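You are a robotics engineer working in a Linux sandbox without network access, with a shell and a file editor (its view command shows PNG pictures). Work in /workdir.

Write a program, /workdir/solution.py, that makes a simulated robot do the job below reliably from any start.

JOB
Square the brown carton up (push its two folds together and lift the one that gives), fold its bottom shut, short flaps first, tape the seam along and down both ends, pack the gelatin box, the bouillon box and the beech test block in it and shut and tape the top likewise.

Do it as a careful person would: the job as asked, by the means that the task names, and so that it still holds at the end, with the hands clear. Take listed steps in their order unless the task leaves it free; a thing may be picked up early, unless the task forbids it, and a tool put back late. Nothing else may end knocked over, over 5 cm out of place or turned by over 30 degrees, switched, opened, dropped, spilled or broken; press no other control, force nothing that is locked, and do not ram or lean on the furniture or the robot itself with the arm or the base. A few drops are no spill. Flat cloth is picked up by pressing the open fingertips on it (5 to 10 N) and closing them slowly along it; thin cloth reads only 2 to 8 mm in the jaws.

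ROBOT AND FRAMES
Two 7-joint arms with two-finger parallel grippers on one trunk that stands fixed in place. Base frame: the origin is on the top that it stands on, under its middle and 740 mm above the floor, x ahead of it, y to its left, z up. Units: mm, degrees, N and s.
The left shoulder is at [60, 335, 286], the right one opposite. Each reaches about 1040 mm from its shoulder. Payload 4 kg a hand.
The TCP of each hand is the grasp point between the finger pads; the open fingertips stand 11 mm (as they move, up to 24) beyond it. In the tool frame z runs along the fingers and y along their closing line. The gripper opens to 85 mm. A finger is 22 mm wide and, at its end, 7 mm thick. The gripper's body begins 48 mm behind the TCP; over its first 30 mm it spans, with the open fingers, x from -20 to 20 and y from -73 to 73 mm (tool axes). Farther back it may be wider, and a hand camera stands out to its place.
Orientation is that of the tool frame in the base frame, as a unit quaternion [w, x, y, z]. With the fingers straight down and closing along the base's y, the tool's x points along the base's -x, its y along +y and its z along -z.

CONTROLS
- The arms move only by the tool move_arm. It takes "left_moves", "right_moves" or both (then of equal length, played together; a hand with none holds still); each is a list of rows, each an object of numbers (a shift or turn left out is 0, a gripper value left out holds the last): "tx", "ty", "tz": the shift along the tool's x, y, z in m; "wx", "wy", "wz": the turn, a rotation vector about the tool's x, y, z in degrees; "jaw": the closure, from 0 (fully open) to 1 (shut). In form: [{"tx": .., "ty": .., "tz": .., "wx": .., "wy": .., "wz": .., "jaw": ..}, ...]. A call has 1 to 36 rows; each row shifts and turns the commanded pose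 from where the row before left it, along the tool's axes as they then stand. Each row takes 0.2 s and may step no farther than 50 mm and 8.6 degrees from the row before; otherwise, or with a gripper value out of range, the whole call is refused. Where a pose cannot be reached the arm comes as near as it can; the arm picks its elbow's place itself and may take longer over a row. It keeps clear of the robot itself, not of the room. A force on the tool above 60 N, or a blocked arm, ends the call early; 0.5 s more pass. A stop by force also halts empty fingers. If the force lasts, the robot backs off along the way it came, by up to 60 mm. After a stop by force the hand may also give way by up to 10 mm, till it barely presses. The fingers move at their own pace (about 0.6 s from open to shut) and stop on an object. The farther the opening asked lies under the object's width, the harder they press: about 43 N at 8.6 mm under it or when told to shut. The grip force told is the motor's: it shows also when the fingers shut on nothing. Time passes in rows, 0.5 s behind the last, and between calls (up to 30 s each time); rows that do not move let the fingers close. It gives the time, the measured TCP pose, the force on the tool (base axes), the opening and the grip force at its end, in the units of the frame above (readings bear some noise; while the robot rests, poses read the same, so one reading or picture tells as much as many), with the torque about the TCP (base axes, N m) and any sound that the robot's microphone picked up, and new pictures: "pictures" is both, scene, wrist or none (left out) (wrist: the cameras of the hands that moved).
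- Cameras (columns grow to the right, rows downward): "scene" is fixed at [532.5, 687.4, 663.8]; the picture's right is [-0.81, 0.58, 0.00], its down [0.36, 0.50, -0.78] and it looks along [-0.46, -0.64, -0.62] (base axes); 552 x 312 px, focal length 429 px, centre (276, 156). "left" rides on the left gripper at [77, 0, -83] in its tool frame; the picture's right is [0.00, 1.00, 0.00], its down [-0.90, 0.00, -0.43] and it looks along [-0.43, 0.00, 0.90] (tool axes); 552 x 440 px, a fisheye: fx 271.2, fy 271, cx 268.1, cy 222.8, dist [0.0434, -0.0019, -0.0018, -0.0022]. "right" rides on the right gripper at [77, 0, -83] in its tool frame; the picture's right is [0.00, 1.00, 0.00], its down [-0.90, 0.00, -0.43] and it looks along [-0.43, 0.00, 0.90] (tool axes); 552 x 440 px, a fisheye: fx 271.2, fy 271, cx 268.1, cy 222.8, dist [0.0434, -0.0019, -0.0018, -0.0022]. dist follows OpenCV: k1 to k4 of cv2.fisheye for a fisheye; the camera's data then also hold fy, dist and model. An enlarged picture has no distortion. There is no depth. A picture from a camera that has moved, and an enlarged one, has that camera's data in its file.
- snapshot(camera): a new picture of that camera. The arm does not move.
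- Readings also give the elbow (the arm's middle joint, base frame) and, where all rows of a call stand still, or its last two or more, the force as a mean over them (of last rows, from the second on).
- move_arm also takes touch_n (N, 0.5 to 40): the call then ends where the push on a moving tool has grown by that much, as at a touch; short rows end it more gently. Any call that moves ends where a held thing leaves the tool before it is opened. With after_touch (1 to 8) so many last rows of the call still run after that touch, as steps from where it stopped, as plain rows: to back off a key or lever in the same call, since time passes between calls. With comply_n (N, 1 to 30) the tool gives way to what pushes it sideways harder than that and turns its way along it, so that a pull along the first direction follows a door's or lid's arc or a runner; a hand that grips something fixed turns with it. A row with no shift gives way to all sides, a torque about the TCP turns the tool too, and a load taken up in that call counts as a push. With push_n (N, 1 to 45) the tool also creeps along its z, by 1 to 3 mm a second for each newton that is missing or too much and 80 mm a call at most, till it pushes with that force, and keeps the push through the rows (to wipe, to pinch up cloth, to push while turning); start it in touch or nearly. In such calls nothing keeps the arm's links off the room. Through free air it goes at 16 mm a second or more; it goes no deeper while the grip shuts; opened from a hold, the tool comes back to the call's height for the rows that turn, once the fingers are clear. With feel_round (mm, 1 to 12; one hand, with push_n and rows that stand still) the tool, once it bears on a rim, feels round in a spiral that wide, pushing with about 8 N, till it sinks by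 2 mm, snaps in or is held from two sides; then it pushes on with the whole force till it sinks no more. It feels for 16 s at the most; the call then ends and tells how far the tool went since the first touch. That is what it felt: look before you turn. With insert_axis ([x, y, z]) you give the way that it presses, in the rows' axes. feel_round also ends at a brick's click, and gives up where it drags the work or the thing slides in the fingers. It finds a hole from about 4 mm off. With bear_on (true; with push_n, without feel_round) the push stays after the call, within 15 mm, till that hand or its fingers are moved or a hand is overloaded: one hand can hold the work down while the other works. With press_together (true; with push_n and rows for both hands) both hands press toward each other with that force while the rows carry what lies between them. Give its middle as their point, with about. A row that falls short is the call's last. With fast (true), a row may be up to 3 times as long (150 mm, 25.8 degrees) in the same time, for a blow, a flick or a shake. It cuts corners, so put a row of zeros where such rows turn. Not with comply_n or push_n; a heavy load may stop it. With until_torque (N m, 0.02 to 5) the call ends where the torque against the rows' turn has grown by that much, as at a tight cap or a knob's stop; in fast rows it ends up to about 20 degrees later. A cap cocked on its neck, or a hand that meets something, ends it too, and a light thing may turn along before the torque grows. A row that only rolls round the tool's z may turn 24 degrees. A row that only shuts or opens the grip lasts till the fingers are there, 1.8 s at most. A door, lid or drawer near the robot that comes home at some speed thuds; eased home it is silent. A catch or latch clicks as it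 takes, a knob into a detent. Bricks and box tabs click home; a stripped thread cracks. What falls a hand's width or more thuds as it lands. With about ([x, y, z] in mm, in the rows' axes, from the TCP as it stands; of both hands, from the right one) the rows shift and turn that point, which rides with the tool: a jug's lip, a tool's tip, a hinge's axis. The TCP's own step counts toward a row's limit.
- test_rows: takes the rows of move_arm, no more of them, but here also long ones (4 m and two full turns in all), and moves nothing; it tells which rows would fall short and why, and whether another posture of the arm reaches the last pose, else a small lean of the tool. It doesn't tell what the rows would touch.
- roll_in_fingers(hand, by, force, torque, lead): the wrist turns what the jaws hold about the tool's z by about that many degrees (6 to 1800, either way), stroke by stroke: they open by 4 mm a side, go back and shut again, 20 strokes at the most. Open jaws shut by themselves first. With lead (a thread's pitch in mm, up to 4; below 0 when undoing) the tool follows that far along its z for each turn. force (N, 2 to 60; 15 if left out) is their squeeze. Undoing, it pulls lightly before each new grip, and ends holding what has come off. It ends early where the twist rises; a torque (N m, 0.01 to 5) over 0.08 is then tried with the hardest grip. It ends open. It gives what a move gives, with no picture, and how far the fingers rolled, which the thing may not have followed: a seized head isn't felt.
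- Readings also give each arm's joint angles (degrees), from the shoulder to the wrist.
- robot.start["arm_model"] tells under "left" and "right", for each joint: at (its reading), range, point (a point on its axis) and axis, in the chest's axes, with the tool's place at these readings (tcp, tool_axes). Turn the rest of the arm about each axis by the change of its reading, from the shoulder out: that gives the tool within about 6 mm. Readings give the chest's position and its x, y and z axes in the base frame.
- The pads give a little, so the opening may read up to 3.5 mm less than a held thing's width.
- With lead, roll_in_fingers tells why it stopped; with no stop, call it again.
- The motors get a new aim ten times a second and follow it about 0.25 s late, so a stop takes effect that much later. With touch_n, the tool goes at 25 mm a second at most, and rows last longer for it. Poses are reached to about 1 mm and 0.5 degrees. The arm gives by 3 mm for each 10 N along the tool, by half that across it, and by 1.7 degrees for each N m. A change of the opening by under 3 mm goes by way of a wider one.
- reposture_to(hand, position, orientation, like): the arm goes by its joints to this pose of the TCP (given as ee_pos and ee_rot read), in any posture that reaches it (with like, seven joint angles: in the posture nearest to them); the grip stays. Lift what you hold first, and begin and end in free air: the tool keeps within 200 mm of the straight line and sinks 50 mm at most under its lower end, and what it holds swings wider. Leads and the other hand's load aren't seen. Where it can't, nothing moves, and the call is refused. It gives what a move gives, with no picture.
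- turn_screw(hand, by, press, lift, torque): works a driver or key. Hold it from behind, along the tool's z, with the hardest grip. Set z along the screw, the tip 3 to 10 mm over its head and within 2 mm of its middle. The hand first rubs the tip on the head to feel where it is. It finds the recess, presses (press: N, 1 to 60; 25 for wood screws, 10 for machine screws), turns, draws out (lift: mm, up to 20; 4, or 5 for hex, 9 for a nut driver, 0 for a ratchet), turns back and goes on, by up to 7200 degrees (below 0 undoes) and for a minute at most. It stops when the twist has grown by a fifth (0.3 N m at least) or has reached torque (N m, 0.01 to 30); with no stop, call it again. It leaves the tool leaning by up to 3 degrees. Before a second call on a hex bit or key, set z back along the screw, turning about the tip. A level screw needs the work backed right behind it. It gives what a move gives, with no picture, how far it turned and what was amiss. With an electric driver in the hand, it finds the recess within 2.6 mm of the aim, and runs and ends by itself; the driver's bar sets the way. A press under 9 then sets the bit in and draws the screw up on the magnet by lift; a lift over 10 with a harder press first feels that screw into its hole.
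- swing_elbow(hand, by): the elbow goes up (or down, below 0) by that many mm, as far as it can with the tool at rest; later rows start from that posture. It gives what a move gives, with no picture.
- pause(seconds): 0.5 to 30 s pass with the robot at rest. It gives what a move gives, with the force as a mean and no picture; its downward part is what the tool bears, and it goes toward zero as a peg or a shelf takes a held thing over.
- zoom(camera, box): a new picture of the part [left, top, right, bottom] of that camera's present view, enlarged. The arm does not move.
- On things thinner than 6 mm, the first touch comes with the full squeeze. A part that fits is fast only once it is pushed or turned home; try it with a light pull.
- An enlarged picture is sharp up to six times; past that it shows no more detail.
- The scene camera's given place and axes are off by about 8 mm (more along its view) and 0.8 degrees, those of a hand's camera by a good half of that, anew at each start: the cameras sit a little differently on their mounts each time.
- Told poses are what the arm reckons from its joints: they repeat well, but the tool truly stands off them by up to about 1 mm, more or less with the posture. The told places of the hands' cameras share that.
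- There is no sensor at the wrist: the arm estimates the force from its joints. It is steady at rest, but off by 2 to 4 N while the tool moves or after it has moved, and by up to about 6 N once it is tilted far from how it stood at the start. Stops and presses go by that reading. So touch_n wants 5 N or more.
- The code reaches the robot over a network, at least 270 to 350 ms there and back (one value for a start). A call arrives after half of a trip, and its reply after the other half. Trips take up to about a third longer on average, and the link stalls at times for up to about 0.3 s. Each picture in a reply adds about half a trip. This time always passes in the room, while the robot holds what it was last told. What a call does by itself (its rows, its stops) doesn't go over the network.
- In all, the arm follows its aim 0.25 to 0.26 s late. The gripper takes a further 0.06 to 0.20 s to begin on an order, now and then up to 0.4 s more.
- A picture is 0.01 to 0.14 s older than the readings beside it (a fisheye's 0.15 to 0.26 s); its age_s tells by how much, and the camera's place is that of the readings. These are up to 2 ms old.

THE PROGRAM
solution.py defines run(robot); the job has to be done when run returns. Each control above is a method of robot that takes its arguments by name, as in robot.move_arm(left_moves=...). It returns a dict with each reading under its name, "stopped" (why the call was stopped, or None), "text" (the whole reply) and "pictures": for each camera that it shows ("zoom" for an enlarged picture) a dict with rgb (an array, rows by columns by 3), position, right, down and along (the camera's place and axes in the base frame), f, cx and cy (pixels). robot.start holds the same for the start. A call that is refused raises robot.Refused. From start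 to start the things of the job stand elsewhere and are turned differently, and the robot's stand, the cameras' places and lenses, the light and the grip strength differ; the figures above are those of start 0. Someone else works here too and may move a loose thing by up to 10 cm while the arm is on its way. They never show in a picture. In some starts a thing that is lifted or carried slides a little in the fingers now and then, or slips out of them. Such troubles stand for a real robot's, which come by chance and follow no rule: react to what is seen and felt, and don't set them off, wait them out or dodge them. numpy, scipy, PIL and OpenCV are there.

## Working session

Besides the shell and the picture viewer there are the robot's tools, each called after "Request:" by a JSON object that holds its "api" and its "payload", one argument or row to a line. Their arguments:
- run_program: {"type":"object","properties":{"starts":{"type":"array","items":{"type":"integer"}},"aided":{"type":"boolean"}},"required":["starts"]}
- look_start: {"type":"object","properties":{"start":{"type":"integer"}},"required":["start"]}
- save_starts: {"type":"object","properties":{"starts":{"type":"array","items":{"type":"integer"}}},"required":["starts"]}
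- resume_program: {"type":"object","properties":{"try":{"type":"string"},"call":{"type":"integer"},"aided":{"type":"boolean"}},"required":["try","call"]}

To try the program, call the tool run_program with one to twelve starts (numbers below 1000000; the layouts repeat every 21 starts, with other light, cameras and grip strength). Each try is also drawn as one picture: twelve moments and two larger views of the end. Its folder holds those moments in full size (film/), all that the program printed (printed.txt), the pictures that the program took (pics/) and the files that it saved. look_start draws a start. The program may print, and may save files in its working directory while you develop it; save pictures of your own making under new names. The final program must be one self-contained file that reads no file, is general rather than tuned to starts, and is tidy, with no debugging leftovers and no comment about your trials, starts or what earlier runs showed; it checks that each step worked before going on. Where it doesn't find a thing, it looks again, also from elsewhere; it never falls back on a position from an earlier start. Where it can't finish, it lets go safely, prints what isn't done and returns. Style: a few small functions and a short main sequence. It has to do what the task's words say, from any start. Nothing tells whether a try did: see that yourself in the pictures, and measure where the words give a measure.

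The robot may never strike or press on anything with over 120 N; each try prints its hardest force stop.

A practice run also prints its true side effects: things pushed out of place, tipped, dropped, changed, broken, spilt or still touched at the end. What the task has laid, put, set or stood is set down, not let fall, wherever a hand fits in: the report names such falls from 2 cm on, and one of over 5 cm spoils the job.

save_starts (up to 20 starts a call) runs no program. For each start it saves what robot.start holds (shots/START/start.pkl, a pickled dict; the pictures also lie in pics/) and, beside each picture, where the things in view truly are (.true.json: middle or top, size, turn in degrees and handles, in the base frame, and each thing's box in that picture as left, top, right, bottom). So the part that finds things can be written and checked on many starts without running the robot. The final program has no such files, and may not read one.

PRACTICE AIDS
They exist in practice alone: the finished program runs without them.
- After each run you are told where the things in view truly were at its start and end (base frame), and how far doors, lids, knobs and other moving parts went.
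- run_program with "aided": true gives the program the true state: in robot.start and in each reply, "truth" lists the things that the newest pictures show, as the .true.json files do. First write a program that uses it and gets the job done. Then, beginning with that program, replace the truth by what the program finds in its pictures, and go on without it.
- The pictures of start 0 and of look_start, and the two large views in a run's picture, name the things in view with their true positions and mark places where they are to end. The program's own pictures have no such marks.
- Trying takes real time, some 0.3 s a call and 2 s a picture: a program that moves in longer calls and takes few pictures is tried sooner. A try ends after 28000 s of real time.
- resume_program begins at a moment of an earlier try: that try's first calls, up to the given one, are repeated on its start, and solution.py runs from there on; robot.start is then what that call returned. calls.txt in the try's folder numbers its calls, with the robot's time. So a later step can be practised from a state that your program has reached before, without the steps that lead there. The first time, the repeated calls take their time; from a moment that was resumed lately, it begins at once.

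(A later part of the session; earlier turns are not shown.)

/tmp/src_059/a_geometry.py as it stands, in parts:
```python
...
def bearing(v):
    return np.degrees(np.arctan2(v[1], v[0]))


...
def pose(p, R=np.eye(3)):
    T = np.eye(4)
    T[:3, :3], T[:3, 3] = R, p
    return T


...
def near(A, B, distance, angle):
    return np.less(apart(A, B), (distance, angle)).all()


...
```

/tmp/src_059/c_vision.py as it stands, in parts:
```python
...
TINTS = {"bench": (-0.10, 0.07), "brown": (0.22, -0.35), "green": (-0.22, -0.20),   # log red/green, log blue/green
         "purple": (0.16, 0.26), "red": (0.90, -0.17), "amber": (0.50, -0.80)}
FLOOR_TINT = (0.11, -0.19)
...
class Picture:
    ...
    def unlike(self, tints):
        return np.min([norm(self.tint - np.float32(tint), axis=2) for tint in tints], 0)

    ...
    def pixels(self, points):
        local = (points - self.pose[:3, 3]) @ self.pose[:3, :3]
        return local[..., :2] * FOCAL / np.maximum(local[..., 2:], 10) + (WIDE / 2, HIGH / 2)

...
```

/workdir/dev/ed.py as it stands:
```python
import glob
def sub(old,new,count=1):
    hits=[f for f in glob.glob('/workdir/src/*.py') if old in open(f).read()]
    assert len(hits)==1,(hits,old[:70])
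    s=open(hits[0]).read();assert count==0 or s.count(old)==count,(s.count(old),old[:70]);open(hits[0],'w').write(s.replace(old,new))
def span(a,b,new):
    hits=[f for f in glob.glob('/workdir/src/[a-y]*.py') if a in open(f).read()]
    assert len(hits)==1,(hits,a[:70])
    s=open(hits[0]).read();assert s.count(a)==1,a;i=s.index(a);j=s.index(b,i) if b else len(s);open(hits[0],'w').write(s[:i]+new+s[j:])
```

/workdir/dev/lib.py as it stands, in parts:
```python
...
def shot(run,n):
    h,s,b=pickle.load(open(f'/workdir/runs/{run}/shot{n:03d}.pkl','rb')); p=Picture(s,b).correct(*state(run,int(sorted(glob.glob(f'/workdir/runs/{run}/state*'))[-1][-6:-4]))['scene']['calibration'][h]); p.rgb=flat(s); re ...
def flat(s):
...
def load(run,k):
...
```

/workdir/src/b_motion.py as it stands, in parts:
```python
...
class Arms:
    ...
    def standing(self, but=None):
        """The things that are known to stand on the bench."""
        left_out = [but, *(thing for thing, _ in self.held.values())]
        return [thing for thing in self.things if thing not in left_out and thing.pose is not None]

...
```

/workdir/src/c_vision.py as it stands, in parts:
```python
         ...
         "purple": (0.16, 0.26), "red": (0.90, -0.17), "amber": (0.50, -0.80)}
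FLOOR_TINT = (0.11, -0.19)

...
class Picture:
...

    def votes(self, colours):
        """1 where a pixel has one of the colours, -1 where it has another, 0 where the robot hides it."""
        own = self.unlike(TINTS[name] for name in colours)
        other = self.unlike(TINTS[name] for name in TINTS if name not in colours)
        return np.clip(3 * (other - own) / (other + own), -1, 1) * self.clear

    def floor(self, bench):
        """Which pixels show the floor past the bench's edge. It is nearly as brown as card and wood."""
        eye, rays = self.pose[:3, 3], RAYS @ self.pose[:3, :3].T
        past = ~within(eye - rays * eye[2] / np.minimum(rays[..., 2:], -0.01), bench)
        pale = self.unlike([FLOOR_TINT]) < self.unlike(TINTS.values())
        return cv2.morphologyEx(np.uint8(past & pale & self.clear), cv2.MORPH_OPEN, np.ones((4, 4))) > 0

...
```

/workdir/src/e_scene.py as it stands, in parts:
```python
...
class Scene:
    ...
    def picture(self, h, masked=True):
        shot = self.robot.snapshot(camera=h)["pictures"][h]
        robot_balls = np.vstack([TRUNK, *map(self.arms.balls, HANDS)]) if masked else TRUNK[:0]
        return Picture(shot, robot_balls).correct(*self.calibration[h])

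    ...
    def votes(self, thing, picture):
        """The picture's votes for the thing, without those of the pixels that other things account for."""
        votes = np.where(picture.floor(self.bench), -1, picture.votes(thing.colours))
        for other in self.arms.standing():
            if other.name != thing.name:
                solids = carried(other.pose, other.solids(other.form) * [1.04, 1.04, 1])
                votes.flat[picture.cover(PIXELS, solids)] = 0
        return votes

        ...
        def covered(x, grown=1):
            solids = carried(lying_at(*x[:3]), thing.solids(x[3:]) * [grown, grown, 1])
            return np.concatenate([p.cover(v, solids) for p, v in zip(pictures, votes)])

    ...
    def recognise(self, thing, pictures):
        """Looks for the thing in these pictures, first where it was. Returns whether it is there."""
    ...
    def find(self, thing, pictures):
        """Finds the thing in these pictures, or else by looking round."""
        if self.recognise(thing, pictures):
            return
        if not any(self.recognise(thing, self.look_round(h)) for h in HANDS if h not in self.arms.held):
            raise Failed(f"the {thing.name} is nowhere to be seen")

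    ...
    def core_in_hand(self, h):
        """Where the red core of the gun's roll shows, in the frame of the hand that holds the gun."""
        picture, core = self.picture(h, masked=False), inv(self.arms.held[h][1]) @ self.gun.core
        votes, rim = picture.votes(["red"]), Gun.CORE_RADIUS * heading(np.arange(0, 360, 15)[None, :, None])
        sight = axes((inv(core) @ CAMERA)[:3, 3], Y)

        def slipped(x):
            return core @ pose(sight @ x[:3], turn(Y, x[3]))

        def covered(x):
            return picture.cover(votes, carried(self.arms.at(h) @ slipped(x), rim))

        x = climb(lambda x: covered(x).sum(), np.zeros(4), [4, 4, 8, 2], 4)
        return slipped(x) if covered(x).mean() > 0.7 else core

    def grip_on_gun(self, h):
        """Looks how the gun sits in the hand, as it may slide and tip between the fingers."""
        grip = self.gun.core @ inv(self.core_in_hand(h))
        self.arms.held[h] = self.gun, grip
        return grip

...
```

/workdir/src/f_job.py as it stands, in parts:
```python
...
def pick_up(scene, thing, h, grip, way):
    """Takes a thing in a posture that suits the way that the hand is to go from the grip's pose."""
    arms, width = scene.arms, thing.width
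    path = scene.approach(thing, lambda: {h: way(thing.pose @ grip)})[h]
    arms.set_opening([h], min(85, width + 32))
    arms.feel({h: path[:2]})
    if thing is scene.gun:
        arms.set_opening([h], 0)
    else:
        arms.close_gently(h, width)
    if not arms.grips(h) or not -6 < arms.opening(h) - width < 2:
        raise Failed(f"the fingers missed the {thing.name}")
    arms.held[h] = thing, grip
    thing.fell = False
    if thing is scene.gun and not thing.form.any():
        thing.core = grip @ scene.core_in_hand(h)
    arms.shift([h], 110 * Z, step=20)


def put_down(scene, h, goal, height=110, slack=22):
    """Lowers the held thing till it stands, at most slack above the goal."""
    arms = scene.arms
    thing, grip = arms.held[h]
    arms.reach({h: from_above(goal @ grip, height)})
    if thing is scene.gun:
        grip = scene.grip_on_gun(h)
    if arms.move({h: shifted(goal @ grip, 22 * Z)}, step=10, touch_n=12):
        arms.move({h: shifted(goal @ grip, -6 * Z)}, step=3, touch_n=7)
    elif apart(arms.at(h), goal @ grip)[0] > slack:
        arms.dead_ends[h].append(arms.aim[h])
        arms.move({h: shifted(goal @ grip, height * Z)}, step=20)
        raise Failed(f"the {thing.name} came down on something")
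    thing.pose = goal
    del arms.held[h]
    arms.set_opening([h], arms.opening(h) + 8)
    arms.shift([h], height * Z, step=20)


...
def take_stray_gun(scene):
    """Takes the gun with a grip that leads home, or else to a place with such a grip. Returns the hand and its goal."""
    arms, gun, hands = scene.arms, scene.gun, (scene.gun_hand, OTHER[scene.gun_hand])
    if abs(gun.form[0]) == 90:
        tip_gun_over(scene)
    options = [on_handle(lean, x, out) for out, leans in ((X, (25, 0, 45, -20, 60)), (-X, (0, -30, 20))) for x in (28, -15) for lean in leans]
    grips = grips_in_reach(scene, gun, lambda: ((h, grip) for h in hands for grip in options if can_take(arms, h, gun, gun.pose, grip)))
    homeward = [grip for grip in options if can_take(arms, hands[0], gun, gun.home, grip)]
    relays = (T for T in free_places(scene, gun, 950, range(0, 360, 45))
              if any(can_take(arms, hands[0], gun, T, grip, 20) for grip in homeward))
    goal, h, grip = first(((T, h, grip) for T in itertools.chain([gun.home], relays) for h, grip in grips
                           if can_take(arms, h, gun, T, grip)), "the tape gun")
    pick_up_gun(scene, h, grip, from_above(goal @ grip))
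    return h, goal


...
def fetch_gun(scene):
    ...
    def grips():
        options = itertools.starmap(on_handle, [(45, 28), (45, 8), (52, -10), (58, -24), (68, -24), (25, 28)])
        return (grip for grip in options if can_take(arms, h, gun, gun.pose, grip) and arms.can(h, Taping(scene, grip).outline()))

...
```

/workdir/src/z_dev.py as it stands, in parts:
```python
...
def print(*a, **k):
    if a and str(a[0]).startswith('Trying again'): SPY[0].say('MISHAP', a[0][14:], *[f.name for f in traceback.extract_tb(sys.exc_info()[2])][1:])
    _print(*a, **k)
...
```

Request:
{"api": "run_program", "payload": {
  "starts": [42,48,43,45,50,31,44,56],
  "aided": true
}}

```text
start 42: the program ran to its end; ended at 633 s after 177 calls; force stops 0; side effects: loan tape gun on the floor; picture: runs/060_start42/film.png
truly, at the start (base frame, mm): brown carton middle [142.0, 80.0, 2.0], turned 90.0 degrees; gelatin box middle [57.0, -193.0, 15.0], turned -5.0 degrees; brown carton inside top [187.0, 80.0, 79.0], turned 90.0 degrees; bouillon box middle [163.0, -244.0, 16.0], turned 6.0 degrees; beech test block middle [262.0, -197.0, 18.0], turned 138.0 degrees; brown carton left bottom flap middle [227.0, 45.0, 8.0], turned to 0.0 degrees (shut 90.0, open 0.0); brown carton front bottom flap middle [231.0, 80.0, 2.0], turned to 0.0 degrees (shut 90.0, open 0.0); brown carton back bottom flap middle [231.0, 230.0, 11.0], turned to 0.0 degrees (shut 90.0, open 0.0); brown carton left wall middle [142.0, 45.0, 8.0], turned to 2.0 degrees (shut 90.0, open 0.0); brown carton back wall middle [142.0, 230.0, 11.0], turned to 178.0 degrees (shut 90.0, open 0.0); brown carton left top flap middle [57.0, 45.0, 8.0], turned to 0.0 degrees (shut 90.0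, open 0.0); brown carton front top flap middle [53.0, 80.0, 2.0], turned to 0.0 degrees (shut 90.0, open 0.0)
truly, at the end (base frame, mm): gelatin box middle [-1.0, -160.0, 15.0], turned -5.0 degrees; brown carton inside top [187.0, 80.0, 79.0], turned 90.0 degrees; bouillon box middle [163.0, -244.0, 16.0], turned 6.0 degrees; beech test block middle [263.0, -126.0, 18.0], turned 139.0 degrees; brown carton back bottom flap middle [231.0, 230.0, 11.0], turned to 0.0 degrees (shut 90.0, open 0.0); brown carton left bottom flap middle [227.0, 45.0, 8.0], turned to 0.0 degrees (shut 90.0, open 0.0)
truly, parts that move: brown carton left bottom flap turns from 90 (shut) to 0 (open) degrees: 0 at the start, 0 to 0 on the way, 0 at the end; brown carton front bottom flap turns from 90 (shut) to 0 (open) degrees: 0 at the start, 0 to 0 on the way, 0 at the end; brown carton back bottom flap turns from 90 (shut) to 0 (open) degrees: 0 at the start, 0 to 0 on the way, 0 at the end; brown carton left wall turns from 90 (shut) to 0 (open) degrees: 2 at the start, 2 to 2 on the way, 2 at the end; brown carton back wall turns from 90 (shut) to 0 (open) degrees: 178 at the start, 178 to 178 on the way, 178 at the end; brown carton left top flap turns from 90 (shut) to 0 (open) degrees: 0 at the start, 0 to 0 on the way, 0 at the end; brown carton front top flap turns from 90 (shut) to 0 (open) degrees: 0 at the start, 0 to 0 on the way, 0 at the end; brown carton back top flap turns from 90 (shut) to 0 (open) degrees: 0 at the start, 0 to 0 on the way, 0 at the end
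ok survey
ok items
ok edge
Trying again: the tape gun is nowhere to be seen.
Trying again: the tape gun is nowhere to be seen.
BAD put Failed('the tape gun is nowhere to be seen')

start 48: the program ran to its end; ended at 928 s after 285 calls; force stops 0; side effects: none; picture: runs/060_start48/film.png
truly, at the start (base frame, mm): brown carton middle [142.0, 80.0, 2.0], turned 90.0 degrees; gelatin box middle [50.0, -135.0, 15.0], turned -3.0 degrees; brown carton inside top [187.0, 80.0, 79.0], turned 90.0 degrees; bouillon box middle [192.0, -244.0, 16.0], turned -69.0 degrees; beech test block middle [163.0, -70.0, 18.0], turned -13.0 degrees; brown carton back bottom flap middle [231.0, 230.0, 11.0], turned to 0.0 degrees (shut 90.0, open 0.0); brown carton front bottom flap middle [231.0, 80.0, 2.0], turned to 0.0 degrees (shut 90.0, open 0.0); brown carton left bottom flap middle [227.0, 45.0, 8.0], turned to 0.0 degrees (shut 90.0, open 0.0); brown carton back wall middle [142.0, 230.0, 11.0], turned to 178.0 degrees (shut 90.0, open 0.0); brown carton left wall middle [142.0, 45.0, 8.0], turned to 2.0 degrees (shut 90.0, open 0.0)
truly, at the end (base frame, mm): gelatin box middle [50.0, -135.0, 15.0], turned -3.0 degrees; brown carton inside top [156.0, 53.0, 79.0], turned 77.0 degrees; bouillon box middle [192.0, -244.0, 16.0], turned -69.0 degrees; beech test block middle [158.0, -79.0, 18.0], turned -10.0 degrees; red tape gun middle [84.0, 532.0, 27.0], turned -171.0 degrees; brown carton right top flap middle [72.0, 263.0, 4.0], turned to 0.1 degrees (shut 90.0, open 0.0); brown carton right wall middle [155.0, 244.0, 4.0], turned to 2.0 degrees (shut 90.0, open 0.0); brown carton back top flap middle [60.0, 230.0, 11.0], turned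 to 0.0 degrees (shut 90.0, open 0.0); brown carton back wall middle [147.0, 210.0, 11.0], turned to 178.0 degrees (shut 90.0, open 0.0); brown carton right bottom flap middle [238.0, 224.0, 4.0], turned to -0.0 degrees (shut 90.0, open 0.0); brown carton back bottom flap middle [233.0, 189.0, 11.0], turned to 0.4 degrees (shut 90.0, open 0.0)
truly, parts that move: brown carton back bottom flap turns from 90 (shut) to 0 (open) degrees: 0 at the start, 0 to 0.4 on the way, 0.4 at the end; brown carton front bottom flap turns from 90 (shut) to 0 (open) degrees: 0 at the start, 0 to 0 on the way, 0 at the end; brown carton left bottom flap turns from 90 (shut) to 0 (open) degrees: 0 at the start, 0 to 0 on the way, 0 at the end; brown carton back wall turns from 90 (shut) to 0 (open) degrees: 178 at the start, 178 to 178 on the way, 178 at the end; brown carton left wall turns from 90 (shut) to 0 (open) degrees: 2 at the start, 2 to 2 on the way, 2 at the end; brown carton back top flap turns from 90 (shut) to 0 (open) degrees: 0 at the start, 0 to 0 on the way, 0 at the end; brown carton front top flap turns from 90 (shut) to 0 (open) degrees: 0 at the start, 0 to 0 on the way, 0 at the end; brown carton left top flap turns from 90 (shut) to 0 (open) degrees: 0 at the start, 0 to 0 on the way, 0 at the end
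ok survey
ok drag
ok flip
Trying again: the tape gun is not where it was.
Trying again: the tape gun is not where it was.
BAD put Failed('the tape gun is not where it was')

start 43: the program ran to its end; ended at 964 s after 294 calls; force stops 0; side effects: none; picture: runs/060_start43/film.png
truly, at the start (base frame, mm): brown carton middle [142.0, 80.0, 2.0], turned 90.0 degrees; gelatin box middle [6.0, -207.0, 15.0], turned 13.0 degrees; brown carton inside top [187.0, 80.0, 79.0], turned 90.0 degrees; bouillon box middle [242.0, -248.0, 16.0], turned -101.0 degrees; beech test block middle [165.0, -89.0, 18.0], turned -133.0 degrees; brown carton left bottom flap middle [227.0, 45.0, 8.0], turned to 0.0 degrees (shut 90.0, open 0.0); brown carton front bottom flap middle [231.0, 80.0, 2.0], turned to 0.0 degrees (shut 90.0, open 0.0); brown carton back bottom flap middle [231.0, 230.0, 11.0], turned to 0.0 degrees (shut 90.0, open 0.0); brown carton right bottom flap middle [227.0, 265.0, 4.0], turned to -0.0 degrees (shut 90.0, open 0.0); brown carton left wall middle [142.0, 45.0, 8.0], turned to 2.0 degrees (shut 90.0, open 0.0); brown carton back wall middle [142.0, 230.0, 11.0], turned to 178.0 degrees (shut 90.0, open 0.0)
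truly, at the end (base frame, mm): gelatin box middle [6.0, -207.0, 15.0], turned 13.0 degrees; brown carton inside top [166.0, 64.0, 79.0], turned 81.0 degrees; bouillon box middle [242.0, -248.0, 16.0], turned -101.0 degrees; beech test block middle [165.0, -89.0, 18.0], turned -133.0 degrees; red tape gun middle [85.0, 533.0, 27.0], turned -171.0 degrees; brown carton right wall middle [150.0, 254.0, 4.0], turned to 2.0 degrees (shut 90.0, open 0.0); brown carton right bottom flap middle [233.0, 241.0, 4.0], turned to -0.1 degrees (shut 90.0, open 0.0); brown carton back top flap middle [56.0, 232.0, 11.0], turned to 0.0 degrees (shut 90.0, open 0.0); brown carton back wall middle [144.0, 219.0, 11.0], turned to 178.0 degrees (shut 90.0, open 0.0); brown carton back bottom flap middle [232.0, 206.0, 11.0], turned to 0.5 degrees (shut 90.0, open 0.0)
truly, parts that move: brown carton left bottom flap turns from 90 (shut) to 0 (open) degrees: 0 at the start, 0 to 0 on the way, 0 at the end; brown carton front bottom flap turns from 90 (shut) to 0 (open) degrees: 0 at the start, 0 to 0 on the way, 0 at the end; brown carton back bottom flap turns from 90 (shut) to 0 (open) degrees: 0 at the start, 0 to 0.5 on the way, 0.5 at the end; brown carton right bottom flap turns from 90 (shut) to 0 (open) degrees: -0 at the start, -0.1 to -0 on the way, -0.1 at the end; brown carton left wall turns from 90 (shut) to 0 (open) degrees: 2 at the start, 2 to 2 on the way, 2 at the end; brown carton back wall turns from 90 (shut) to 0 (open) degrees: 178 at the start, 178 to 178 on the way, 178 at the end; brown carton back top flap turns from 90 (shut) to 0 (open) degrees: 0 at the start, 0 to 0 on the way, 0 at the end; brown carton front top flap turns from 90 (shut) to 0 (open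) degrees: 0 at the start, 0 to 0 on the way, 0 at the end
ok survey
ok drag
ok flip
Trying again: the tape gun is not where it was.
Trying again: the tape gun is not where it was.
BAD put Failed('the tape gun is not where it was')

start 45: the program ran to its end; ended at 666 s after 208 calls; force stops 0; side effects: none; picture: runs/060_start45/film.png
truly, at the start (base frame, mm): brown carton middle [44.0, 157.0, 2.0], turned 135.0 degrees; gelatin box middle [281.0, -80.0, 15.0], turned -57.0 degrees; brown carton inside top [75.0, 189.0, 79.0], turned 135.0 degrees; bouillon box middle [110.0, -178.0, 16.0], turned 50.0 degrees; beech test block middle [321.0, 47.0, 18.0], turned -176.0 degrees; brown carton left bottom flap middle [129.0, 192.0, 8.0], turned to 0.0 degrees (shut 90.0, open 0.0); brown carton left wall middle [69.0, 132.0, 8.0], turned to 2.0 degrees (shut 90.0, open 0.0); brown carton front bottom flap middle [107.0, 220.0, 2.0], turned to 0.0 degrees (shut 90.0, open 0.0); brown carton left top flap middle [9.0, 72.0, 8.0], turned to 0.0 degrees (shut 90.0, open 0.0)
truly, at the end (base frame, mm): brown carton middle [44.0, 157.0, 2.0], turned 135.0 degrees; gelatin box middle [281.0, -80.0, 15.0], turned -57.0 degrees; brown carton inside top [75.0, 189.0, 79.0], turned 135.0 degrees; bouillon box middle [110.0, -178.0, 16.0], turned 50.0 degrees; beech test block middle [321.0, 47.0, 18.0], turned -176.0 degrees
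truly, parts that move: brown carton left bottom flap turns from 90 (shut) to 0 (open) degrees: 0 at the start, 0 to 0 on the way, 0 at the end; brown carton left wall turns from 90 (shut) to 0 (open) degrees: 2 at the start, 2 to 2 on the way, 2 at the end; brown carton front bottom flap turns from 90 (shut) to 0 (open) degrees: 0 at the start, 0 to 0 on the way, 0 at the end; brown carton left top flap turns from 90 (shut) to 0 (open) degrees: 0 at the start, 0 to 0 on the way, 0 at the end; brown carton back bottom flap turns from 90 (shut) to 0 (open) degrees: 0 at the start, 0 to 0 on the way, 0 at the end; brown carton back top flap turns from 90 (shut) to 0 (open) degrees: 0 at the start, 0 to 0 on the way, 0 at the end; brown carton back wall turns from 90 (shut) to 0 (open) degrees: 178 at the start, 178 to 178 on the way, 178 at the end; brown carton right top flap turns from 90 (shut) to 0 (open) degrees: -0 at the start, -0 to -0 on the way, -0 at the end
ok survey
ok drag
ok flip
Trying again: the tape gun is nowhere to be seen.
Trying again: the tape gun is nowhere to be seen.
BAD put Failed('the tape gun is nowhere to be seen')

start 50: the program ran to its end; ended at 273 s after 96 calls; force stops 1, the hardest at 74 N; side effects: loan tape gun is still touched; picture: runs/060_start50/film.png
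truly, at the start (base frame, mm): brown carton middle [44.0, 157.0, 2.0], turned 135.0 degrees; gelatin box middle [130.0, -167.0, 15.0], turned 44.0 degrees; brown carton inside top [75.0, 189.0, 79.0], turned 135.0 degrees; bouillon box middle [168.0, 11.0, 16.0], turned -40.0 degrees; beech test block middle [233.0, -69.0, 18.0], turned 69.0 degrees; brown carton left bottom flap middle [129.0, 192.0, 8.0], turned to 0.0 degrees (shut 90.0, open 0.0); brown carton left wall middle [69.0, 132.0, 8.0], turned to 2.0 degrees (shut 90.0, open 0.0); brown carton front bottom flap middle [107.0, 220.0, 2.0], turned to 0.0 degrees (shut 90.0, open 0.0)
truly, at the end (base frame, mm): brown carton middle [44.0, 157.0, 2.0], turned 135.0 degrees; gelatin box middle [130.0, -167.0, 15.0], turned 44.0 degrees; brown carton inside top [75.0, 189.0, 79.0], turned 135.0 degrees; bouillon box middle [168.0, 11.0, 16.0], turned -40.0 degrees; beech test block middle [233.0, -69.0, 18.0], turned 69.0 degrees; red tape gun middle [-338.0, 400.0, 28.0], turned -126.0 degrees; brown carton right wall middle [-87.0, 288.0, 4.0], turned to 2.0 degrees (shut 90.0, open 0.0); brown carton right top flap middle [-147.0, 228.0, 4.0], turned to -0.1 degrees (shut 90.0, open 0.0); brown carton right bottom flap middle [-27.0, 348.0, 4.0], turned to -0.0 degrees (shut 90.0, open 0.0); brown carton back wall middle [-62.0, 263.0, 11.0], turned to 178.0 degrees (shut 90.0, open 0.0); brown carton back top flap middle [-125.0, 200.0, 11.0], turned to 0.5 degrees (shut 90.0, open 0.0); brown carton back bottom flap middle [1.0, 326.0, 11.0], turned to 0.0 degrees (shut 90.0, open 0.0); blue drive gear middle [543.0, -469.0, 12.0], turned 155.0 degrees; brown carton front top flap middle [-19.0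, 94.0, 2.0], turned to 0.0 degrees (shut 90.0, open 0.0)
truly, parts that move: brown carton left bottom flap turns from 90 (shut) to 0 (open) degrees: 0 at the start, 0 to 0.3 on the way, 0.3 at the end; brown carton left wall turns from 90 (shut) to 0 (open) degrees: 2 at the start, 2 to 2 on the way, 2 at the end; brown carton front bottom flap turns from 90 (shut) to 0 (open) degrees: 0 at the start, 0 to 0 on the way, 0 at the end; brown carton left top flap turns from 90 (shut) to 0 (open) degrees: 0 at the start, 0 to 0.4 on the way, 0.4 at the end; brown carton back bottom flap turns from 90 (shut) to 0 (open) degrees: 0 at the start, 0 to 0 on the way, 0 at the end; brown carton back top flap turns from 90 (shut) to 0 (open) degrees: 0 at the start, 0 to 0.5 on the way, 0.5 at the end; brown carton back wall turns from 90 (shut) to 0 (open) degrees: 178 at the start, 178 to 178 on the way, 178 at the end; brown carton right top flap turns from 90 (shut) to 0 (open) degrees: -0 at the start, -0.1 to -0 on the way, -0.1 at the end
ok survey
ok drag
Trying again: a move ended early (stopped in row 5 (left hand): the force on the tool passed its limit at 74 N (the readings are from after the stop); the commanded pose is now the measured one).
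Trying again: out of reach for the left arm.
BAD flip OutOfReach('out of reach for the left arm')
Trying again: out of reach for the left arm.
Trying again: out of reach for the left arm.
BAD put OutOfReach('out of reach for the left arm')

start 31: the program ran to its end; ended at 138 s after 40 calls; force stops 0; side effects: none; picture: runs/060_start31/film.png
truly, at the start (base frame, mm): brown carton middle [44.0, 157.0, 2.0], turned 135.0 degrees; gelatin box middle [100.0, -170.0, 15.0], turned 27.0 degrees; brown carton inside top [75.0, 189.0, 79.0], turned 135.0 degrees; bouillon box middle [196.0, -2.0, 16.0], turned 80.0 degrees; beech test block middle [302.0, 76.0, 18.0], turned 50.0 degrees; brown carton left bottom flap middle [129.0, 192.0, 8.0], turned to 0.0 degrees (shut 90.0, open 0.0); brown carton left wall middle [69.0, 132.0, 8.0], turned to 2.0 degrees (shut 90.0, open 0.0); brown carton front bottom flap middle [107.0, 220.0, 2.0], turned to 0.0 degrees (shut 90.0, open 0.0)
truly, at the end (base frame, mm): brown carton middle [44.0, 157.0, 2.0], turned 135.0 degrees; gelatin box middle [62.0, -128.0, 15.0], turned 32.0 degrees; brown carton inside top [75.0, 189.0, 79.0], turned 135.0 degrees; bouillon box middle [196.0, -2.0, 16.0], turned 80.0 degrees; beech test block middle [338.0, 15.0, 18.0], turned 50.0 degrees; blue drive gear middle [543.0, -469.0, 12.0], turned 155.0 degrees
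truly, parts that move: brown carton left bottom flap turns from 90 (shut) to 0 (open) degrees: 0 at the start, 0 to 0 on the way, 0 at the end; brown carton left wall turns from 90 (shut) to 0 (open) degrees: 2 at the start, 2 to 2 on the way, 2 at the end; brown carton front bottom flap turns from 90 (shut) to 0 (open) degrees: 0 at the start, 0 to 0 on the way, 0 at the end; brown carton left top flap turns from 90 (shut) to 0 (open) degrees: 0 at the start, 0 to 0 on the way, 0 at the end; brown carton back bottom flap turns from 90 (shut) to 0 (open) degrees: 0 at the start, 0 to 0 on the way, 0 at the end; brown carton front top flap turns from 90 (shut) to 0 (open) degrees: 0 at the start, 0 to 0 on the way, 0 at the end; brown carton back top flap turns from 90 (shut) to 0 (open) degrees: 0 at the start, 0 to 0 on the way, 0 at the end; brown carton back wall turns from 90 (shut) to 0 (open) degrees: 178 at the start, 178 to 178 on the way, 178 at the end
ok survey
ok items
EXP FAILED

start 44: the program ran to its end; ended at 424 s after 123 calls; force stops 0; side effects: none; picture: runs/060_start44/film.png
truly, at the start (base frame, mm): brown carton middle [164.0, -35.0, 2.0], turned -85.0 degrees; gelatin box middle [317.0, 240.0, 15.0], turned 72.0 degrees; brown carton inside top [120.0, -39.0, 79.0], turned -85.0 degrees; bouillon box middle [62.0, 139.0, 16.0], turned 95.0 degrees; beech test block middle [119.0, 230.0, 18.0], turned 38.0 degrees; carton leaflet middle [514.0, -6.0, 133.0], turned -89.0 degrees; brown carton front top flap middle [253.0, -27.0, 2.0], turned to 0.0 degrees (shut 90.0, open 0.0); brown carton left top flap middle [246.0, 8.0, 8.0], turned to 0.0 degrees (shut 90.0, open 0.0); brown carton back top flap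 middle [266.0, -176.0, 11.0], turned to 0.0 degrees (shut 90.0, open 0.0); brown carton left wall middle [161.0, 0.0, 8.0], turned to 2.0 degrees (shut 90.0, open 0.0); brown carton back wall middle [177.0, -184.0, 11.0], turned to 178.0 degrees (shut 90.0, open 0.0)
truly, at the end (base frame, mm): gelatin box middle [260.0, 207.0, 15.0], turned 72.0 degrees; brown carton inside top [120.0, -39.0, 79.0], turned -85.0 degrees; bouillon box middle [62.0, 139.0, 16.0], turned 95.0 degrees; beech test block middle [155.0, 170.0, 18.0], turned 38.0 degrees; red tape gun middle [188.0, -497.0, 29.0], turned -10.0 degrees; brown carton right bottom flap middle [96.0, -227.0, 4.0], turned to -0.0 degrees (shut 90.0, open 0.0); brown carton right wall middle [181.0, -219.0, 4.0], turned to 2.0 degrees (shut 90.0, open 0.0); brown carton back bottom flap middle [89.0, -192.0, 11.0], turned to 0.0 degrees (shut 90.0, open 0.0); brown carton back wall middle [177.0, -184.0, 11.0], turned to 178.0 degrees (shut 90.0, open 0.0); brown carton right top flap middle [265.0, -212.0, 4.0], turned to -0.0 degrees (shut 90.0, open 0.0); brown carton back top flap middle [266.0, -176.0, 11.0], turned to 0.0 degrees (shut 90.0, open 0.0)
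truly, parts that move: brown carton front top flap turns from 90 (shut) to 0 (open) degrees: 0 at the start, 0 to 0 on the way, 0 at the end; brown carton left top flap turns from 90 (shut) to 0 (open) degrees: 0 at the start, 0 to 0 on the way, 0 at the end; brown carton back top flap turns from 90 (shut) to 0 (open) degrees: 0 at the start, 0 to 0 on the way, 0 at the end; brown carton left wall turns from 90 (shut) to 0 (open) degrees: 2 at the start, 2 to 2 on the way, 2 at the end; brown carton back wall turns from 90 (shut) to 0 (open) degrees: 178 at the start, 178 to 178 on the way, 178 at the end; brown carton back bottom flap turns from 90 (shut) to 0 (open) degrees: 0 at the start, 0 to 0 on the way, 0 at the end; brown carton front bottom flap turns from 90 (shut) to 0 (open) degrees: 0 at the start, 0 to 0 on the way, 0 at the end; brown carton left bottom flap turns from 90 (shut) to 0 (open) degrees: 0 at the start, 0 to 0 on the way, 0 at the end
ok survey
ok items
Trying again: no arm can reach gun.
Trying again: no arm can reach gun.
BAD edge OutOfReach('no arm can reach gun')
ok put

start 56: the program ran to its end; ended at 683 s after 221 calls; force stops 0; side effects: loan tape gun is still touched; picture: runs/060_start56/film.png
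truly, at the start (base frame, mm): brown carton middle [194.0, -36.0, 2.0], turned -97.0 degrees; gelatin box middle [201.0, 306.0, 15.0], turned 56.0 degrees; brown carton inside top [150.0, -30.0, 79.0], turned -97.0 degrees; bouillon box middle [180.0, 178.0, 16.0], turned 1.0 degrees; beech test block middle [13.0, 238.0, 18.0], turned -160.0 degrees; carton leaflet middle [484.0, 4.0, 133.0], turned -98.0 degrees; brown carton left top flap middle [283.0, -11.0, 8.0], turned to 0.0 degrees (shut 90.0, open 0.0); brown carton front top flap middle [283.0, -47.0, 2.0], turned to 0.0 degrees (shut 90.0, open 0.0); brown carton left wall middle [199.0, -1.0, 8.0], turned to 2.0 degrees (shut 90.0, open 0.0); brown carton back top flap middle [264.0, -195.0, 11.0], turned to 0.0 degrees (shut 90.0, open 0.0); brown carton left bottom flap middle [115.0, 10.0, 8.0], turned to 0.0 degrees (shut 90.0, open 0.0); brown carton front bottom flap middle [106.0, -24.0, 2.0], turned to 0.0 degrees (shut 90.0, open 0.0); brown carton back wall middle [176.0, -184.0, 11.0], turned to 178.0 degrees (shut 90.0, open 0.0); brown carton back bottom flap middle [87.0, -173.0, 11.0], turned to 0.0 degrees (shut 90.0, open 0.0)
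truly, at the end (base frame, mm): gelatin box middle [256.0, 338.0, 15.0], turned 56.0 degrees; brown carton inside top [150.0, -30.0, 79.0], turned -97.0 degrees; bouillon box middle [180.0, 178.0, 16.0], turned 1.0 degrees; beech test block middle [-19.0, 179.0, 18.0], turned -160.0 degrees; red tape gun middle [210.0, -479.0, 32.0], turned 7.0 degrees; brown carton right wall middle [171.0, -219.0, 4.0], turned to 2.0 degrees (shut 90.0, open 0.0); brown carton right top flap middle [255.0, -230.0, 4.0], turned to -0.0 degrees (shut 90.0, open 0.0); brown carton right bottom flap middle [87.0, -208.0, 4.0], turned to -0.0 degrees (shut 90.0, open 0.0); brown carton back wall middle [176.0, -184.0, 11.0], turned to 178.0 degrees (shut 90.0, open 0.0); brown carton back top flap middle [264.0, -195.0, 11.0], turned to 0.0 degrees (shut 90.0, open 0.0); brown carton back bottom flap middle [87.0, -173.0, 11.0], turned to 0.0 degrees (shut 90.0, open 0.0)
truly, parts that move: brown carton left top flap turns from 90 (shut) to 0 (open) degrees: 0 at the start, 0 to 0 on the way, 0 at the end; brown carton front top flap turns from 90 (shut) to 0 (open) degrees: 0 at the start, 0 to 0 on the way, 0 at the end; brown carton left wall turns from 90 (shut) to 0 (open) degrees: 2 at the start, 2 to 2 on the way, 2 at the end; brown carton back top flap turns from 90 (shut) to 0 (open) degrees: 0 at the start, 0 to 0 on the way, 0 at the end; brown carton left bottom flap turns from 90 (shut) to 0 (open) degrees: 0 at the start, 0 to 0 on the way, 0 at the end; brown carton front bottom flap turns from 90 (shut) to 0 (open) degrees: 0 at the start, 0 to 0 on the way, 0 at the end; brown carton back wall turns from 90 (shut) to 0 (open) degrees: 178 at the start, 178 to 178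 on the way, 178 at the end; brown carton back bottom flap turns from 90 (shut) to 0 (open) degrees: 0 at the start, 0 to 0 on the way, 0 at the end
ok survey
ok items
Trying again: no arm can reach gun.
Trying again: no arm can reach gun.
BAD edge OutOfReach('no arm can reach gun')
Trying again: the fingers missed the tape gun.
Trying again: the fingers missed the tape gun.
BAD put Failed('the fingers missed the tape gun')
```

```bash
cd /workdir; f(){ sed -n "/EXP $2/,\$p" runs/060_start$1/log.txt | grep -E "see tape|MISHAP|EXP|GUNTRUE|GRIP|$3" | sed -E 's/ +/ /g; s/stopped in row.*asked.*/TOUCH/; s/ true form.*//; s/\[([0-9]+), [0-9, ]+\]/[\1..]/' | cut -c1-150 | head -$4; }; for r in 44 56; do echo == $r; f $r survey xxx 12; done; echo == 42; f 42 edge 'w=(2|7)' 14; echo == 48; f 48 put xxx 8; echo == 45; f 45 put xxx 6; echo == 50; f 50 flip 'w=' 24
```

```text
== 44
EXP survey
see tape gun [4..] ok=True q=[0.67, -0.06] 2.1s at [ 110.6 -495.7] -10.5 [0. 0.] ERR [-0.8 2.4] -1.5
EXP OK survey
EXP items
EXP OK items
GUNTRUE [202.0, -494.0, 29.0] -9.0 0 41
EXP edge
MISHAP no arm can reach gun. edge first
see tape gun [49..] ok=True q=[0.67, -0.06] 1.0s at [ 110.1 -496.2] -10.0 [0. 0.] ERR [-1.2 1.8] -1.0
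MISHAP no arm can reach gun. edge first
see tape gun [71..] ok=True q=[0.66, -0.06] 1.0s at [ 110.1 -496.2] -10.0 [0. 0.] ERR [-1.2 1.8] -1.0
GUNTRUE [202.0, -494.0, 29.0] -9.0 0 84
== 56
EXP survey
see tape gun [4..] ok=True q=[0.61, -0.03] 2.1s at [ 98.3 -510.1] 4.2 [0. 0.] ERR [-5.3 1.5] -0.8
EXP OK survey
EXP items
EXP OK items
GUNTRUE [191.0, -485.0, 29.0] 5.0 0 39
EXP edge
MISHAP no arm can reach gun. edge first
see tape gun [49..] ok=True q=[0.61, -0.03] 1.0s at [ 98.3 -508.1] 3.2 [0. 0.] ERR [-5.2 3.5] -1.8
MISHAP no arm can reach gun. edge first
see tape gun [71..] ok=True q=[0.61, -0.03] 0.9s at [ 98.3 -510.1] 4.2 [0. 0.] ERR [-5.3 1.5] -0.8
GUNTRUE [191.0, -485.0, 29.0] 5.0 0 84
== 42
EXP edge
see tape gun [46] ok=True q=[0.85, -0.05] 0.1s at [181.7 532.1] -169.8 [0. 0.] ERR [1.4 2.3] 0.2
 #49 t=188 l[153.7 527.2 30.9] F[2 0 0] w=22.0/37
 #51 t=191 l[154.7 527.2 141.1] F[ 2 2 -5] w=22.0/36
 #56 t=205 l[155.2 523.1 86.7] F[ 0 -2 -6] w=22.0/37
EXP OK edge
GUNTRUE [98.0, 500.0, 29.0] -170.0 0 50
EXP put
see tape gun [66..] ok=False q=[0.58, 0.26] 5.8s
see tape gun [84..] ok=False q=[0.19, 0.03] 3.0s
see tape gun [93..] ok=False q=[0.0, 0.0] 2.9s
MISHAP the tape gun is nowhere to be seen. put recover find_all find
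see tape gun [105..] ok=False q=[0.61, 0.0] 6.0s
see tape gun [123..] ok=False q=[0.0, 0.0] 3.1s
== 48
EXP put
see tape gun [87..] ok=False q=[0.33, 0.04] 5.6s
see tape gun [105..] ok=False q=[0.26, 0.18] 2.9s
see tape gun [114..] ok=True q=[0.65, 0.02] 1.4s at [170.7 516.6] -178.3 [0. 0.]
see tape gun [123] ok=False q=[0.32, -0.01] 0.9s
MISHAP the tape gun is not where it was. put put_gun_back take_stray_gun pick_up_gun pick_up approach
see tape gun [129..] ok=False q=[0.32, 0.04] 5.7s
see tape gun [147..] ok=False q=[0.24, 0.19] 3.1s
== 45
EXP put
see tape gun [97..] ok=False q=[0.33, -0.0] 5.1s
see tape gun [115..] ok=False q=[0.23, 0.06] 2.7s
see tape gun [124..] ok=False q=[0.39, -0.01] 2.7s
MISHAP the tape gun is nowhere to be seen. put recover find_all find
see tape gun [136..] ok=False q=[0.33, -0.0] 5.3s
== 50
EXP flip
 #50 t=155 l[349.9 420.1 379.8] F[ 0 -1 0] w=85.2/0 r[ 349.9 -419.8 380.4] F[ 3 0 -2] w=84.8/0
see tape gun [53] ok=True q=[0.7, 0.01] 0.1s at [-252.7 504.5] -127.3 [0. 0.] ERR [8.5 1. ] -1.3
 #54 t=167 l[-272. 479.7 141.3] F[ 0 -1 0] w=54.0/0
 #55 t=173 l[-269.6 481.5 30.6] F[ 0 -1 0] w=54.0/0
 #56 t=175 l[-269.3 481.4 30.8] F[ 1 -1 1] w=22.0/25
 #58 t=177 l[-268.9 482.7 140.9] F[ 1 -1 -5] w=22.0/25
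 #59 t=179 r[ 349.9 -419.7 380.4] F[ 2 0 -2] w=60.0/0
 #66 t=202 r[200.6 180.8 339.9] F[2 0 0] w=60.0/0
 #67 t=203 r[200.4 180.8 340.1] F[ 2 0 -1] w=22.0/25
 #68 t=205 l[202.2 181.9 272. ] F[ 2 -2 0] w=60.0/0
 #69 t=206 l[272.4 252. 318.1] F[ 0 -2 -1] w=60.0/0
 #70 t=212 r[200.4 180.6 338.2] F[ 1 0 -1] w=22.0/25
 #71 t=218 l[201.6 182.3 272.4] F[ 1 -2 1] w=59.6/0
 #72 t=219 l[202. 182.2 272.4] F[ 2 -3 0] w=22.0/24
 #73 t=221 r[200.7 180.5 339.9] F[ 2 -1 -1] w=60.8/0
 #74 t=222 r[200.6 180.6 409.7] F[ 2 1 -2] w=60.8/0
 #77 t=229 r[ 350.3 -420.2 379.5] F[ 4 -1 -1] w=85.2/0
GRIP roller moved [-433.7 -36.3 -79.2] tip -141.0 true centre [ 32.5 19.4 -200.3]
 #85 t=251 l[-271.1 457.9 43.5] F[ 0 -2 -1] w=22.0/25 TOUCH
 #86 t=253 l[-284.5 441.2 41.9] F[-1 -2 0] w=22.0/25 stops so far: 1, the hardest at 74 N stopped in row 5 (left hand): the force on the tool passed i
MISHAP a move ended early (stopped in row 5 (left hand): the force on the tool passed its limit at 74 N (the readings are from after the stop); the co
 #87 t=255 r[ 350.1 -420.3 449.9] F[ 2 0 -2] w=85.2/0 stops so far: 1, the hardest at 74 N
MISHAP out of reach for the left arm. recover let_go put_down reach best_postures
```

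```bash
cd /workdir; f(){ sed -n "/EXP $2/,\$p" runs/060_start$1/log.txt | grep -E "see tape|MISHAP|EXP|GUNTRUE|GRIP|$3" | sed -E 's/ +/ /g; s/stopped in row.*asked.*/TOUCH/; s/ true form.*//; s/\[([0-9]+), [0-9, ]+\]/[\1..]/' | cut -c1-150 | head -$4; }; f 56 put 'w=[0-6]' 14; echo;  f 44 put 'w=[0-6]' 24; echo; sed -n '/#55 /,/#62 /p' runs/060_start42/log.txt | cut -c1-150; python3 - <<'E'
import sys; sys.path.insert(0,'dev')
exec(open('dev/lib.py').read())
row=[]
for run,ns,c in (('060_start48',[89,114,123],(84,532,27)),('060_start45',[99],(-338,400,28))):
    for n in ns:
        p=shot(run,n); u,v=p.pixels(np.array(c,float)); row.append(cv2.getRectSubPix(p.rgb,(300,300),(float(np.clip(u,150,610)),float(np.clip(v,150,370)))))
cv2.imwrite('/tmp/a.png',np.hstack(row)[...,::-1])
E
```

```text
EXP put
see tape gun [93..] ok=True q=[0.61, -0.03] 1.0s at [ 100.3 -511.1] 5.0 [0. 0.] ERR [-3.4 0.3] -0.0
see tape gun [112] ok=True q=[0.87, -0.06] 0.1s at [ 109.3 -508.6] 5.2 [0. 0.] ERR [5.8 2. ] 0.2
 #113 t=346 r[ 128.3 -508.2 140.6] F[ 0 1 -3] w=54.5/0
 #114 t=352 r[ 136.6 -506.4 31. ] F[-3 -1 -1] w=54.5/0
 #115 t=353 r[ 137.4 -506. 31.3] F[ 0 1 -2] w=25.1/34
MISHAP the fingers missed the tape gun. put put_gun_back take_stray_gun pick_up_gun pick_up
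 #117 t=356 r[ 136.5 -506.4 31.4] F[-3 0 1] w=37.0/0
 #118 t=359 r[ 76.8 -511.5 66.6] F[ 0 0 -4] w=37.0/0
see tape gun [125..] ok=True q=[0.63, -0.04] 1.0s at [ 109.3 -509.6] 5.5 [0. 0.] ERR [-2.9 0.3] -0.5
see tape gun [146..] ok=True q=[0.63, -0.04] 1.1s at [ 108.8 -509.6] 5.5 [0. 0.] ERR [-3.4 0.4] -0.5
see tape gun [165] ok=True q=[0.86, -0.05] 0.2s at [ 117.8 -507.1] 6.0 [0. 0.] ERR [5.8 1.9] -0.0
 #166 t=510 r[ 136.7 -507.1 140.9] F[-1 0 -2] w=54.1/0
 #167 t=516 r[ 145.4 -503.7 31.2] F[-4 0 1] w=54.1/0

EXP put
see tape gun [93..] ok=True q=[0.66, -0.06] 1.0s at [ 110.6 -495.2] -10.5 [0. 0.] ERR [-0.8 2.9] -1.5
see tape gun [111] ok=True q=[0.92, -108.35] 0.2s at [ 121.1 -498.2] -12.2 [0. 0.] ERR [10. 1.6] -3.2
 #112 t=400 r[ 138.8 -500.1 140.3] F[ 0 -1 1] w=54.3/0
 #113 t=406 r[ 148.2 -503.8 30.7] F[ 0 -1 0] w=54.3/0
 #114 t=408 r[ 148.4 -504. 31. ] F[ 0 -1 0] w=22.1/32
 #116 t=411 r[ 148.6 -503.8 141.2] F[ 0 0 -5] w=22.1/32
GRIP roller moved [ -0.6 1.2 -46.3] tip 7.1 true centre [79.1 15.7 35.4]
 #119 t=416 r[ 133.8 -501.7 74.1] F[ 1 0 -4] w=22.1/32
 #120 t=419 r[ 134.2 -501.5 48.3] F[-1 0 -1] w=22.1/32
 #121 t=421 r[ 134.1 -501.3 46.2] F[0 0 0] w=30.8/0
 #122 t=423 r[ 133.5 -500.9 156.9] F[0 1 0] w=30.8/0
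see tape gun [123] ok=True q=[0.85, -47.7] 0.1s at [ 95.6 -499.2] -10.0 [0. 0.] ERR [-1.4 0.2] 0.0
EXP OK put
GUNTRUE [188.0, -497.0, 29.0] -10.0 0 123

  #55 t=200 hop l[156 524 197] q=[  -2   65  -17  134 -135  -92  -94] off=4 
  #56 t=205 l[155.2 523.1  86.7] F[ 0 -2 -6] w=22.0/37
  #57 t=206 l[155.3 523.5  87.2] F[ 2 -2 -3] w=69.9/0
EXP OK edge
GUNTRUE [98.0, 500.0, 29.0] -170.0 0 50
EXP put
  #58 t=208 l[195.8 466.2  82.9] F[ 1 -2 -3] w=69.9/0
  #59 t=211 r[ 350.  -420.4  449.9] F[-2 -3 -1] w=85.2/0
  #60 t=214 hop l[447 436 171] q=[  23   36   -2  121 -115  -66  -77] off=1 
  #61 t=219 hop l[612 106 398] q=[ 49   8  33 109 -49  12 -64] off=1 
  #62 t=224 hop l[350 420 380] q=[ 75 -18  71  96  17  90 -50] off=3 
```

View /tmp/a.png

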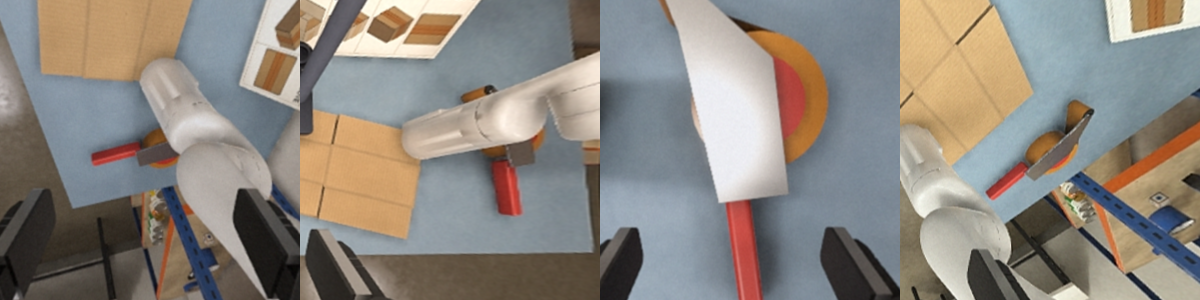

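```bash
cd /workdir; python3 - <<'E'
import sys; sys.path.insert(0,'dev')
from ed import *
sub("FLOOR_TINT = (0.11, -0.19)","FLOOR_TINT, STEEL_TINT = (0.11, -0.19), (0.05, -0.04)")
sub('''        pale = self.unlike([FLOOR_TINT]) < self.unlike(TINTS.values())
        return cv2.morphologyEx(np.uint8(past & pale & self.clear),''','''        return cv2.morphologyEx(np.uint8(past & self.has(FLOOR_TINT) & self.clear),''')
sub('''    def votes(self, colours):''','''    def has(self, tint):
        return self.unlike([tint]) < self.unlike(TINTS.values())

    def votes(self, colours):''')
sub('''        for other in self.arms.standing():
            if other.name''','''        if thing is self.gun and thing.fell:
            votes[picture.has(STEEL_TINT)] = 0                  # its side plate may be on top
        for other in self.arms.standing():
            if other.name''')
sub("if covered(x).mean() > 0.7 else core","if covered(x).mean() > 0.7 and near(slipped(x), core, 60, 25) else core")
sub("    if thing is scene.gun:\n        grip = scene.grip_on_gun(h)","    if thing is scene.gun and not thing.form.any():\n        grip = scene.grip_on_gun(h)")
sub("for x in (28, -15)","for x in (18, -15)")
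sub("[(45, 28), (45, 8)","[(45, 24), (45, 8)")
sub("    thing.fell = False\n","")
sub("    thing.pose = goal\n    del","    thing.pose, thing.fell = goal, thing is scene.gun and thing.form.any()\n    del")
E
grep -h GRIP runs/05[89]*/log.txt | awk '{for(i=1;i<=NF;i++) if($i=="tip") print $(i+1)}' | sort -n | sed -n '1p;$p'
cat > /tmp/t.py <<'E'
import sys; sys.path.insert(0,'dev')
exec(open('dev/lib.py').read())
for run in sys.argv[1:]:
    L=open(f'runs/{run}/log.txt').read(); L=L[max(L.find('EXP put'),L.find('DROP gun')):]; k=int(sorted(glob.glob(f'/workdir/runs/{run}/state*'))[-1][-6:-4]); done=set()
    sc=load(run,k); g=sc.gun; g.fell=True
    if k>15: sc.arms.things=sc.arms.things[:2]; sc.carton.form=np.array([90.,90,90])
    for b in re.findall(r'see tape gun (\[.*?\])',L):
        ns=eval(b)
        if len(ns) in done or len(ns)==4: continue
        done.add(len(ns)); P=[shot(run,n) for n in ns]
        ok=sc.recognise(g,P); print(run,len(ns),ok,np.round(sc.quality,2).tolist(),g.pose[:2,3],round(bearing(g.pose[:3,0])),g.form, 'home',g.home[:2,3],round(bearing(g.home[:3,0])))
E
export OMP_NUM_THREADS=1; python3 /tmp/t.py 060_start{48,43,45,42} 059_start{38,42} > /tmp/a.txt & python3 /tmp/t.py 059_start{31,44,45,46,47,48,50}; wait; cat /tmp/a.txt
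```

```text
-0.9
16.0
059_start31 8 True [0.77, -0.1] [-45.4 140.8] -9 [0. 0.] home [-247.1  506.5] -129
059_start45 8 True [0.73, -0.04] [ 387.2 -238.5] 64 [-90. -19.] home [-243.7  507.8] -126
059_start45 1 True [0.8, 0.02] [ 380.2 -249.5] 65 [-90. -19.] home [-243.7  507.8] -126
059_start46 8 True [0.78, -0.05] [-97.7 267.6] -43 [0. 0.] home [-250.1  508. ] -125
059_start47 8 True [0.73, -0.07] [44.8 64.9] -4 [0. 0.] home [-241.1  508. ] -129
059_start47 1 True [0.72, -0.12] [40.6 68.3] 1 [0. 0.] home [-241.1  508. ] -129
059_start48 8 True [0.77, -0.03] [267.   75.2] 112 [90. -7.] home [185.5 529.4] -171
059_start48 1 True [0.73, -0.03] [272.   61.8] 111 [90. -7.] home [185.5 529.4] -171
059_start50 8 False [0.0, 0.0] [-247.1  507. ] -128 [0. 0.] home [-247.1  507. ] -128
060_start48 8 True [0.77, -0.06] [176.2 524.1] -175 [180.   0.] home [181.7 531.6] -171
060_start48 1 True [0.93, -0.04] [175.2 529.6] -172 [180.   0.] home [181.7 531.6] -171
060_start43 8 True [0.75, -0.06] [174.2 524.6] -175 [180.   0.] home [181.2 532.1] -171
060_start43 1 True [0.62, -0.05] [173.7 530.6] -172 [180.   0.] home [181.2 532.1] -171
060_start45 8 True [0.69, -0.08] [-242.5  493.2] -133 [180.   0.] home [-248.2  504.5] -126
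060_start42 8 False [0.0, 0.0] [181.2 530.1] -170 [0. 0.] home [181.2 530.1] -170
059_start38 8 False [0.0, 0.0] [-233.6  501.5] -125 [0. 0.] home [-233.6  501.5] -125
059_start42 8 False [0.0, 0.0] [181.8 525.1] -172 [0. 0.] home [181.8 525.1] -172
```

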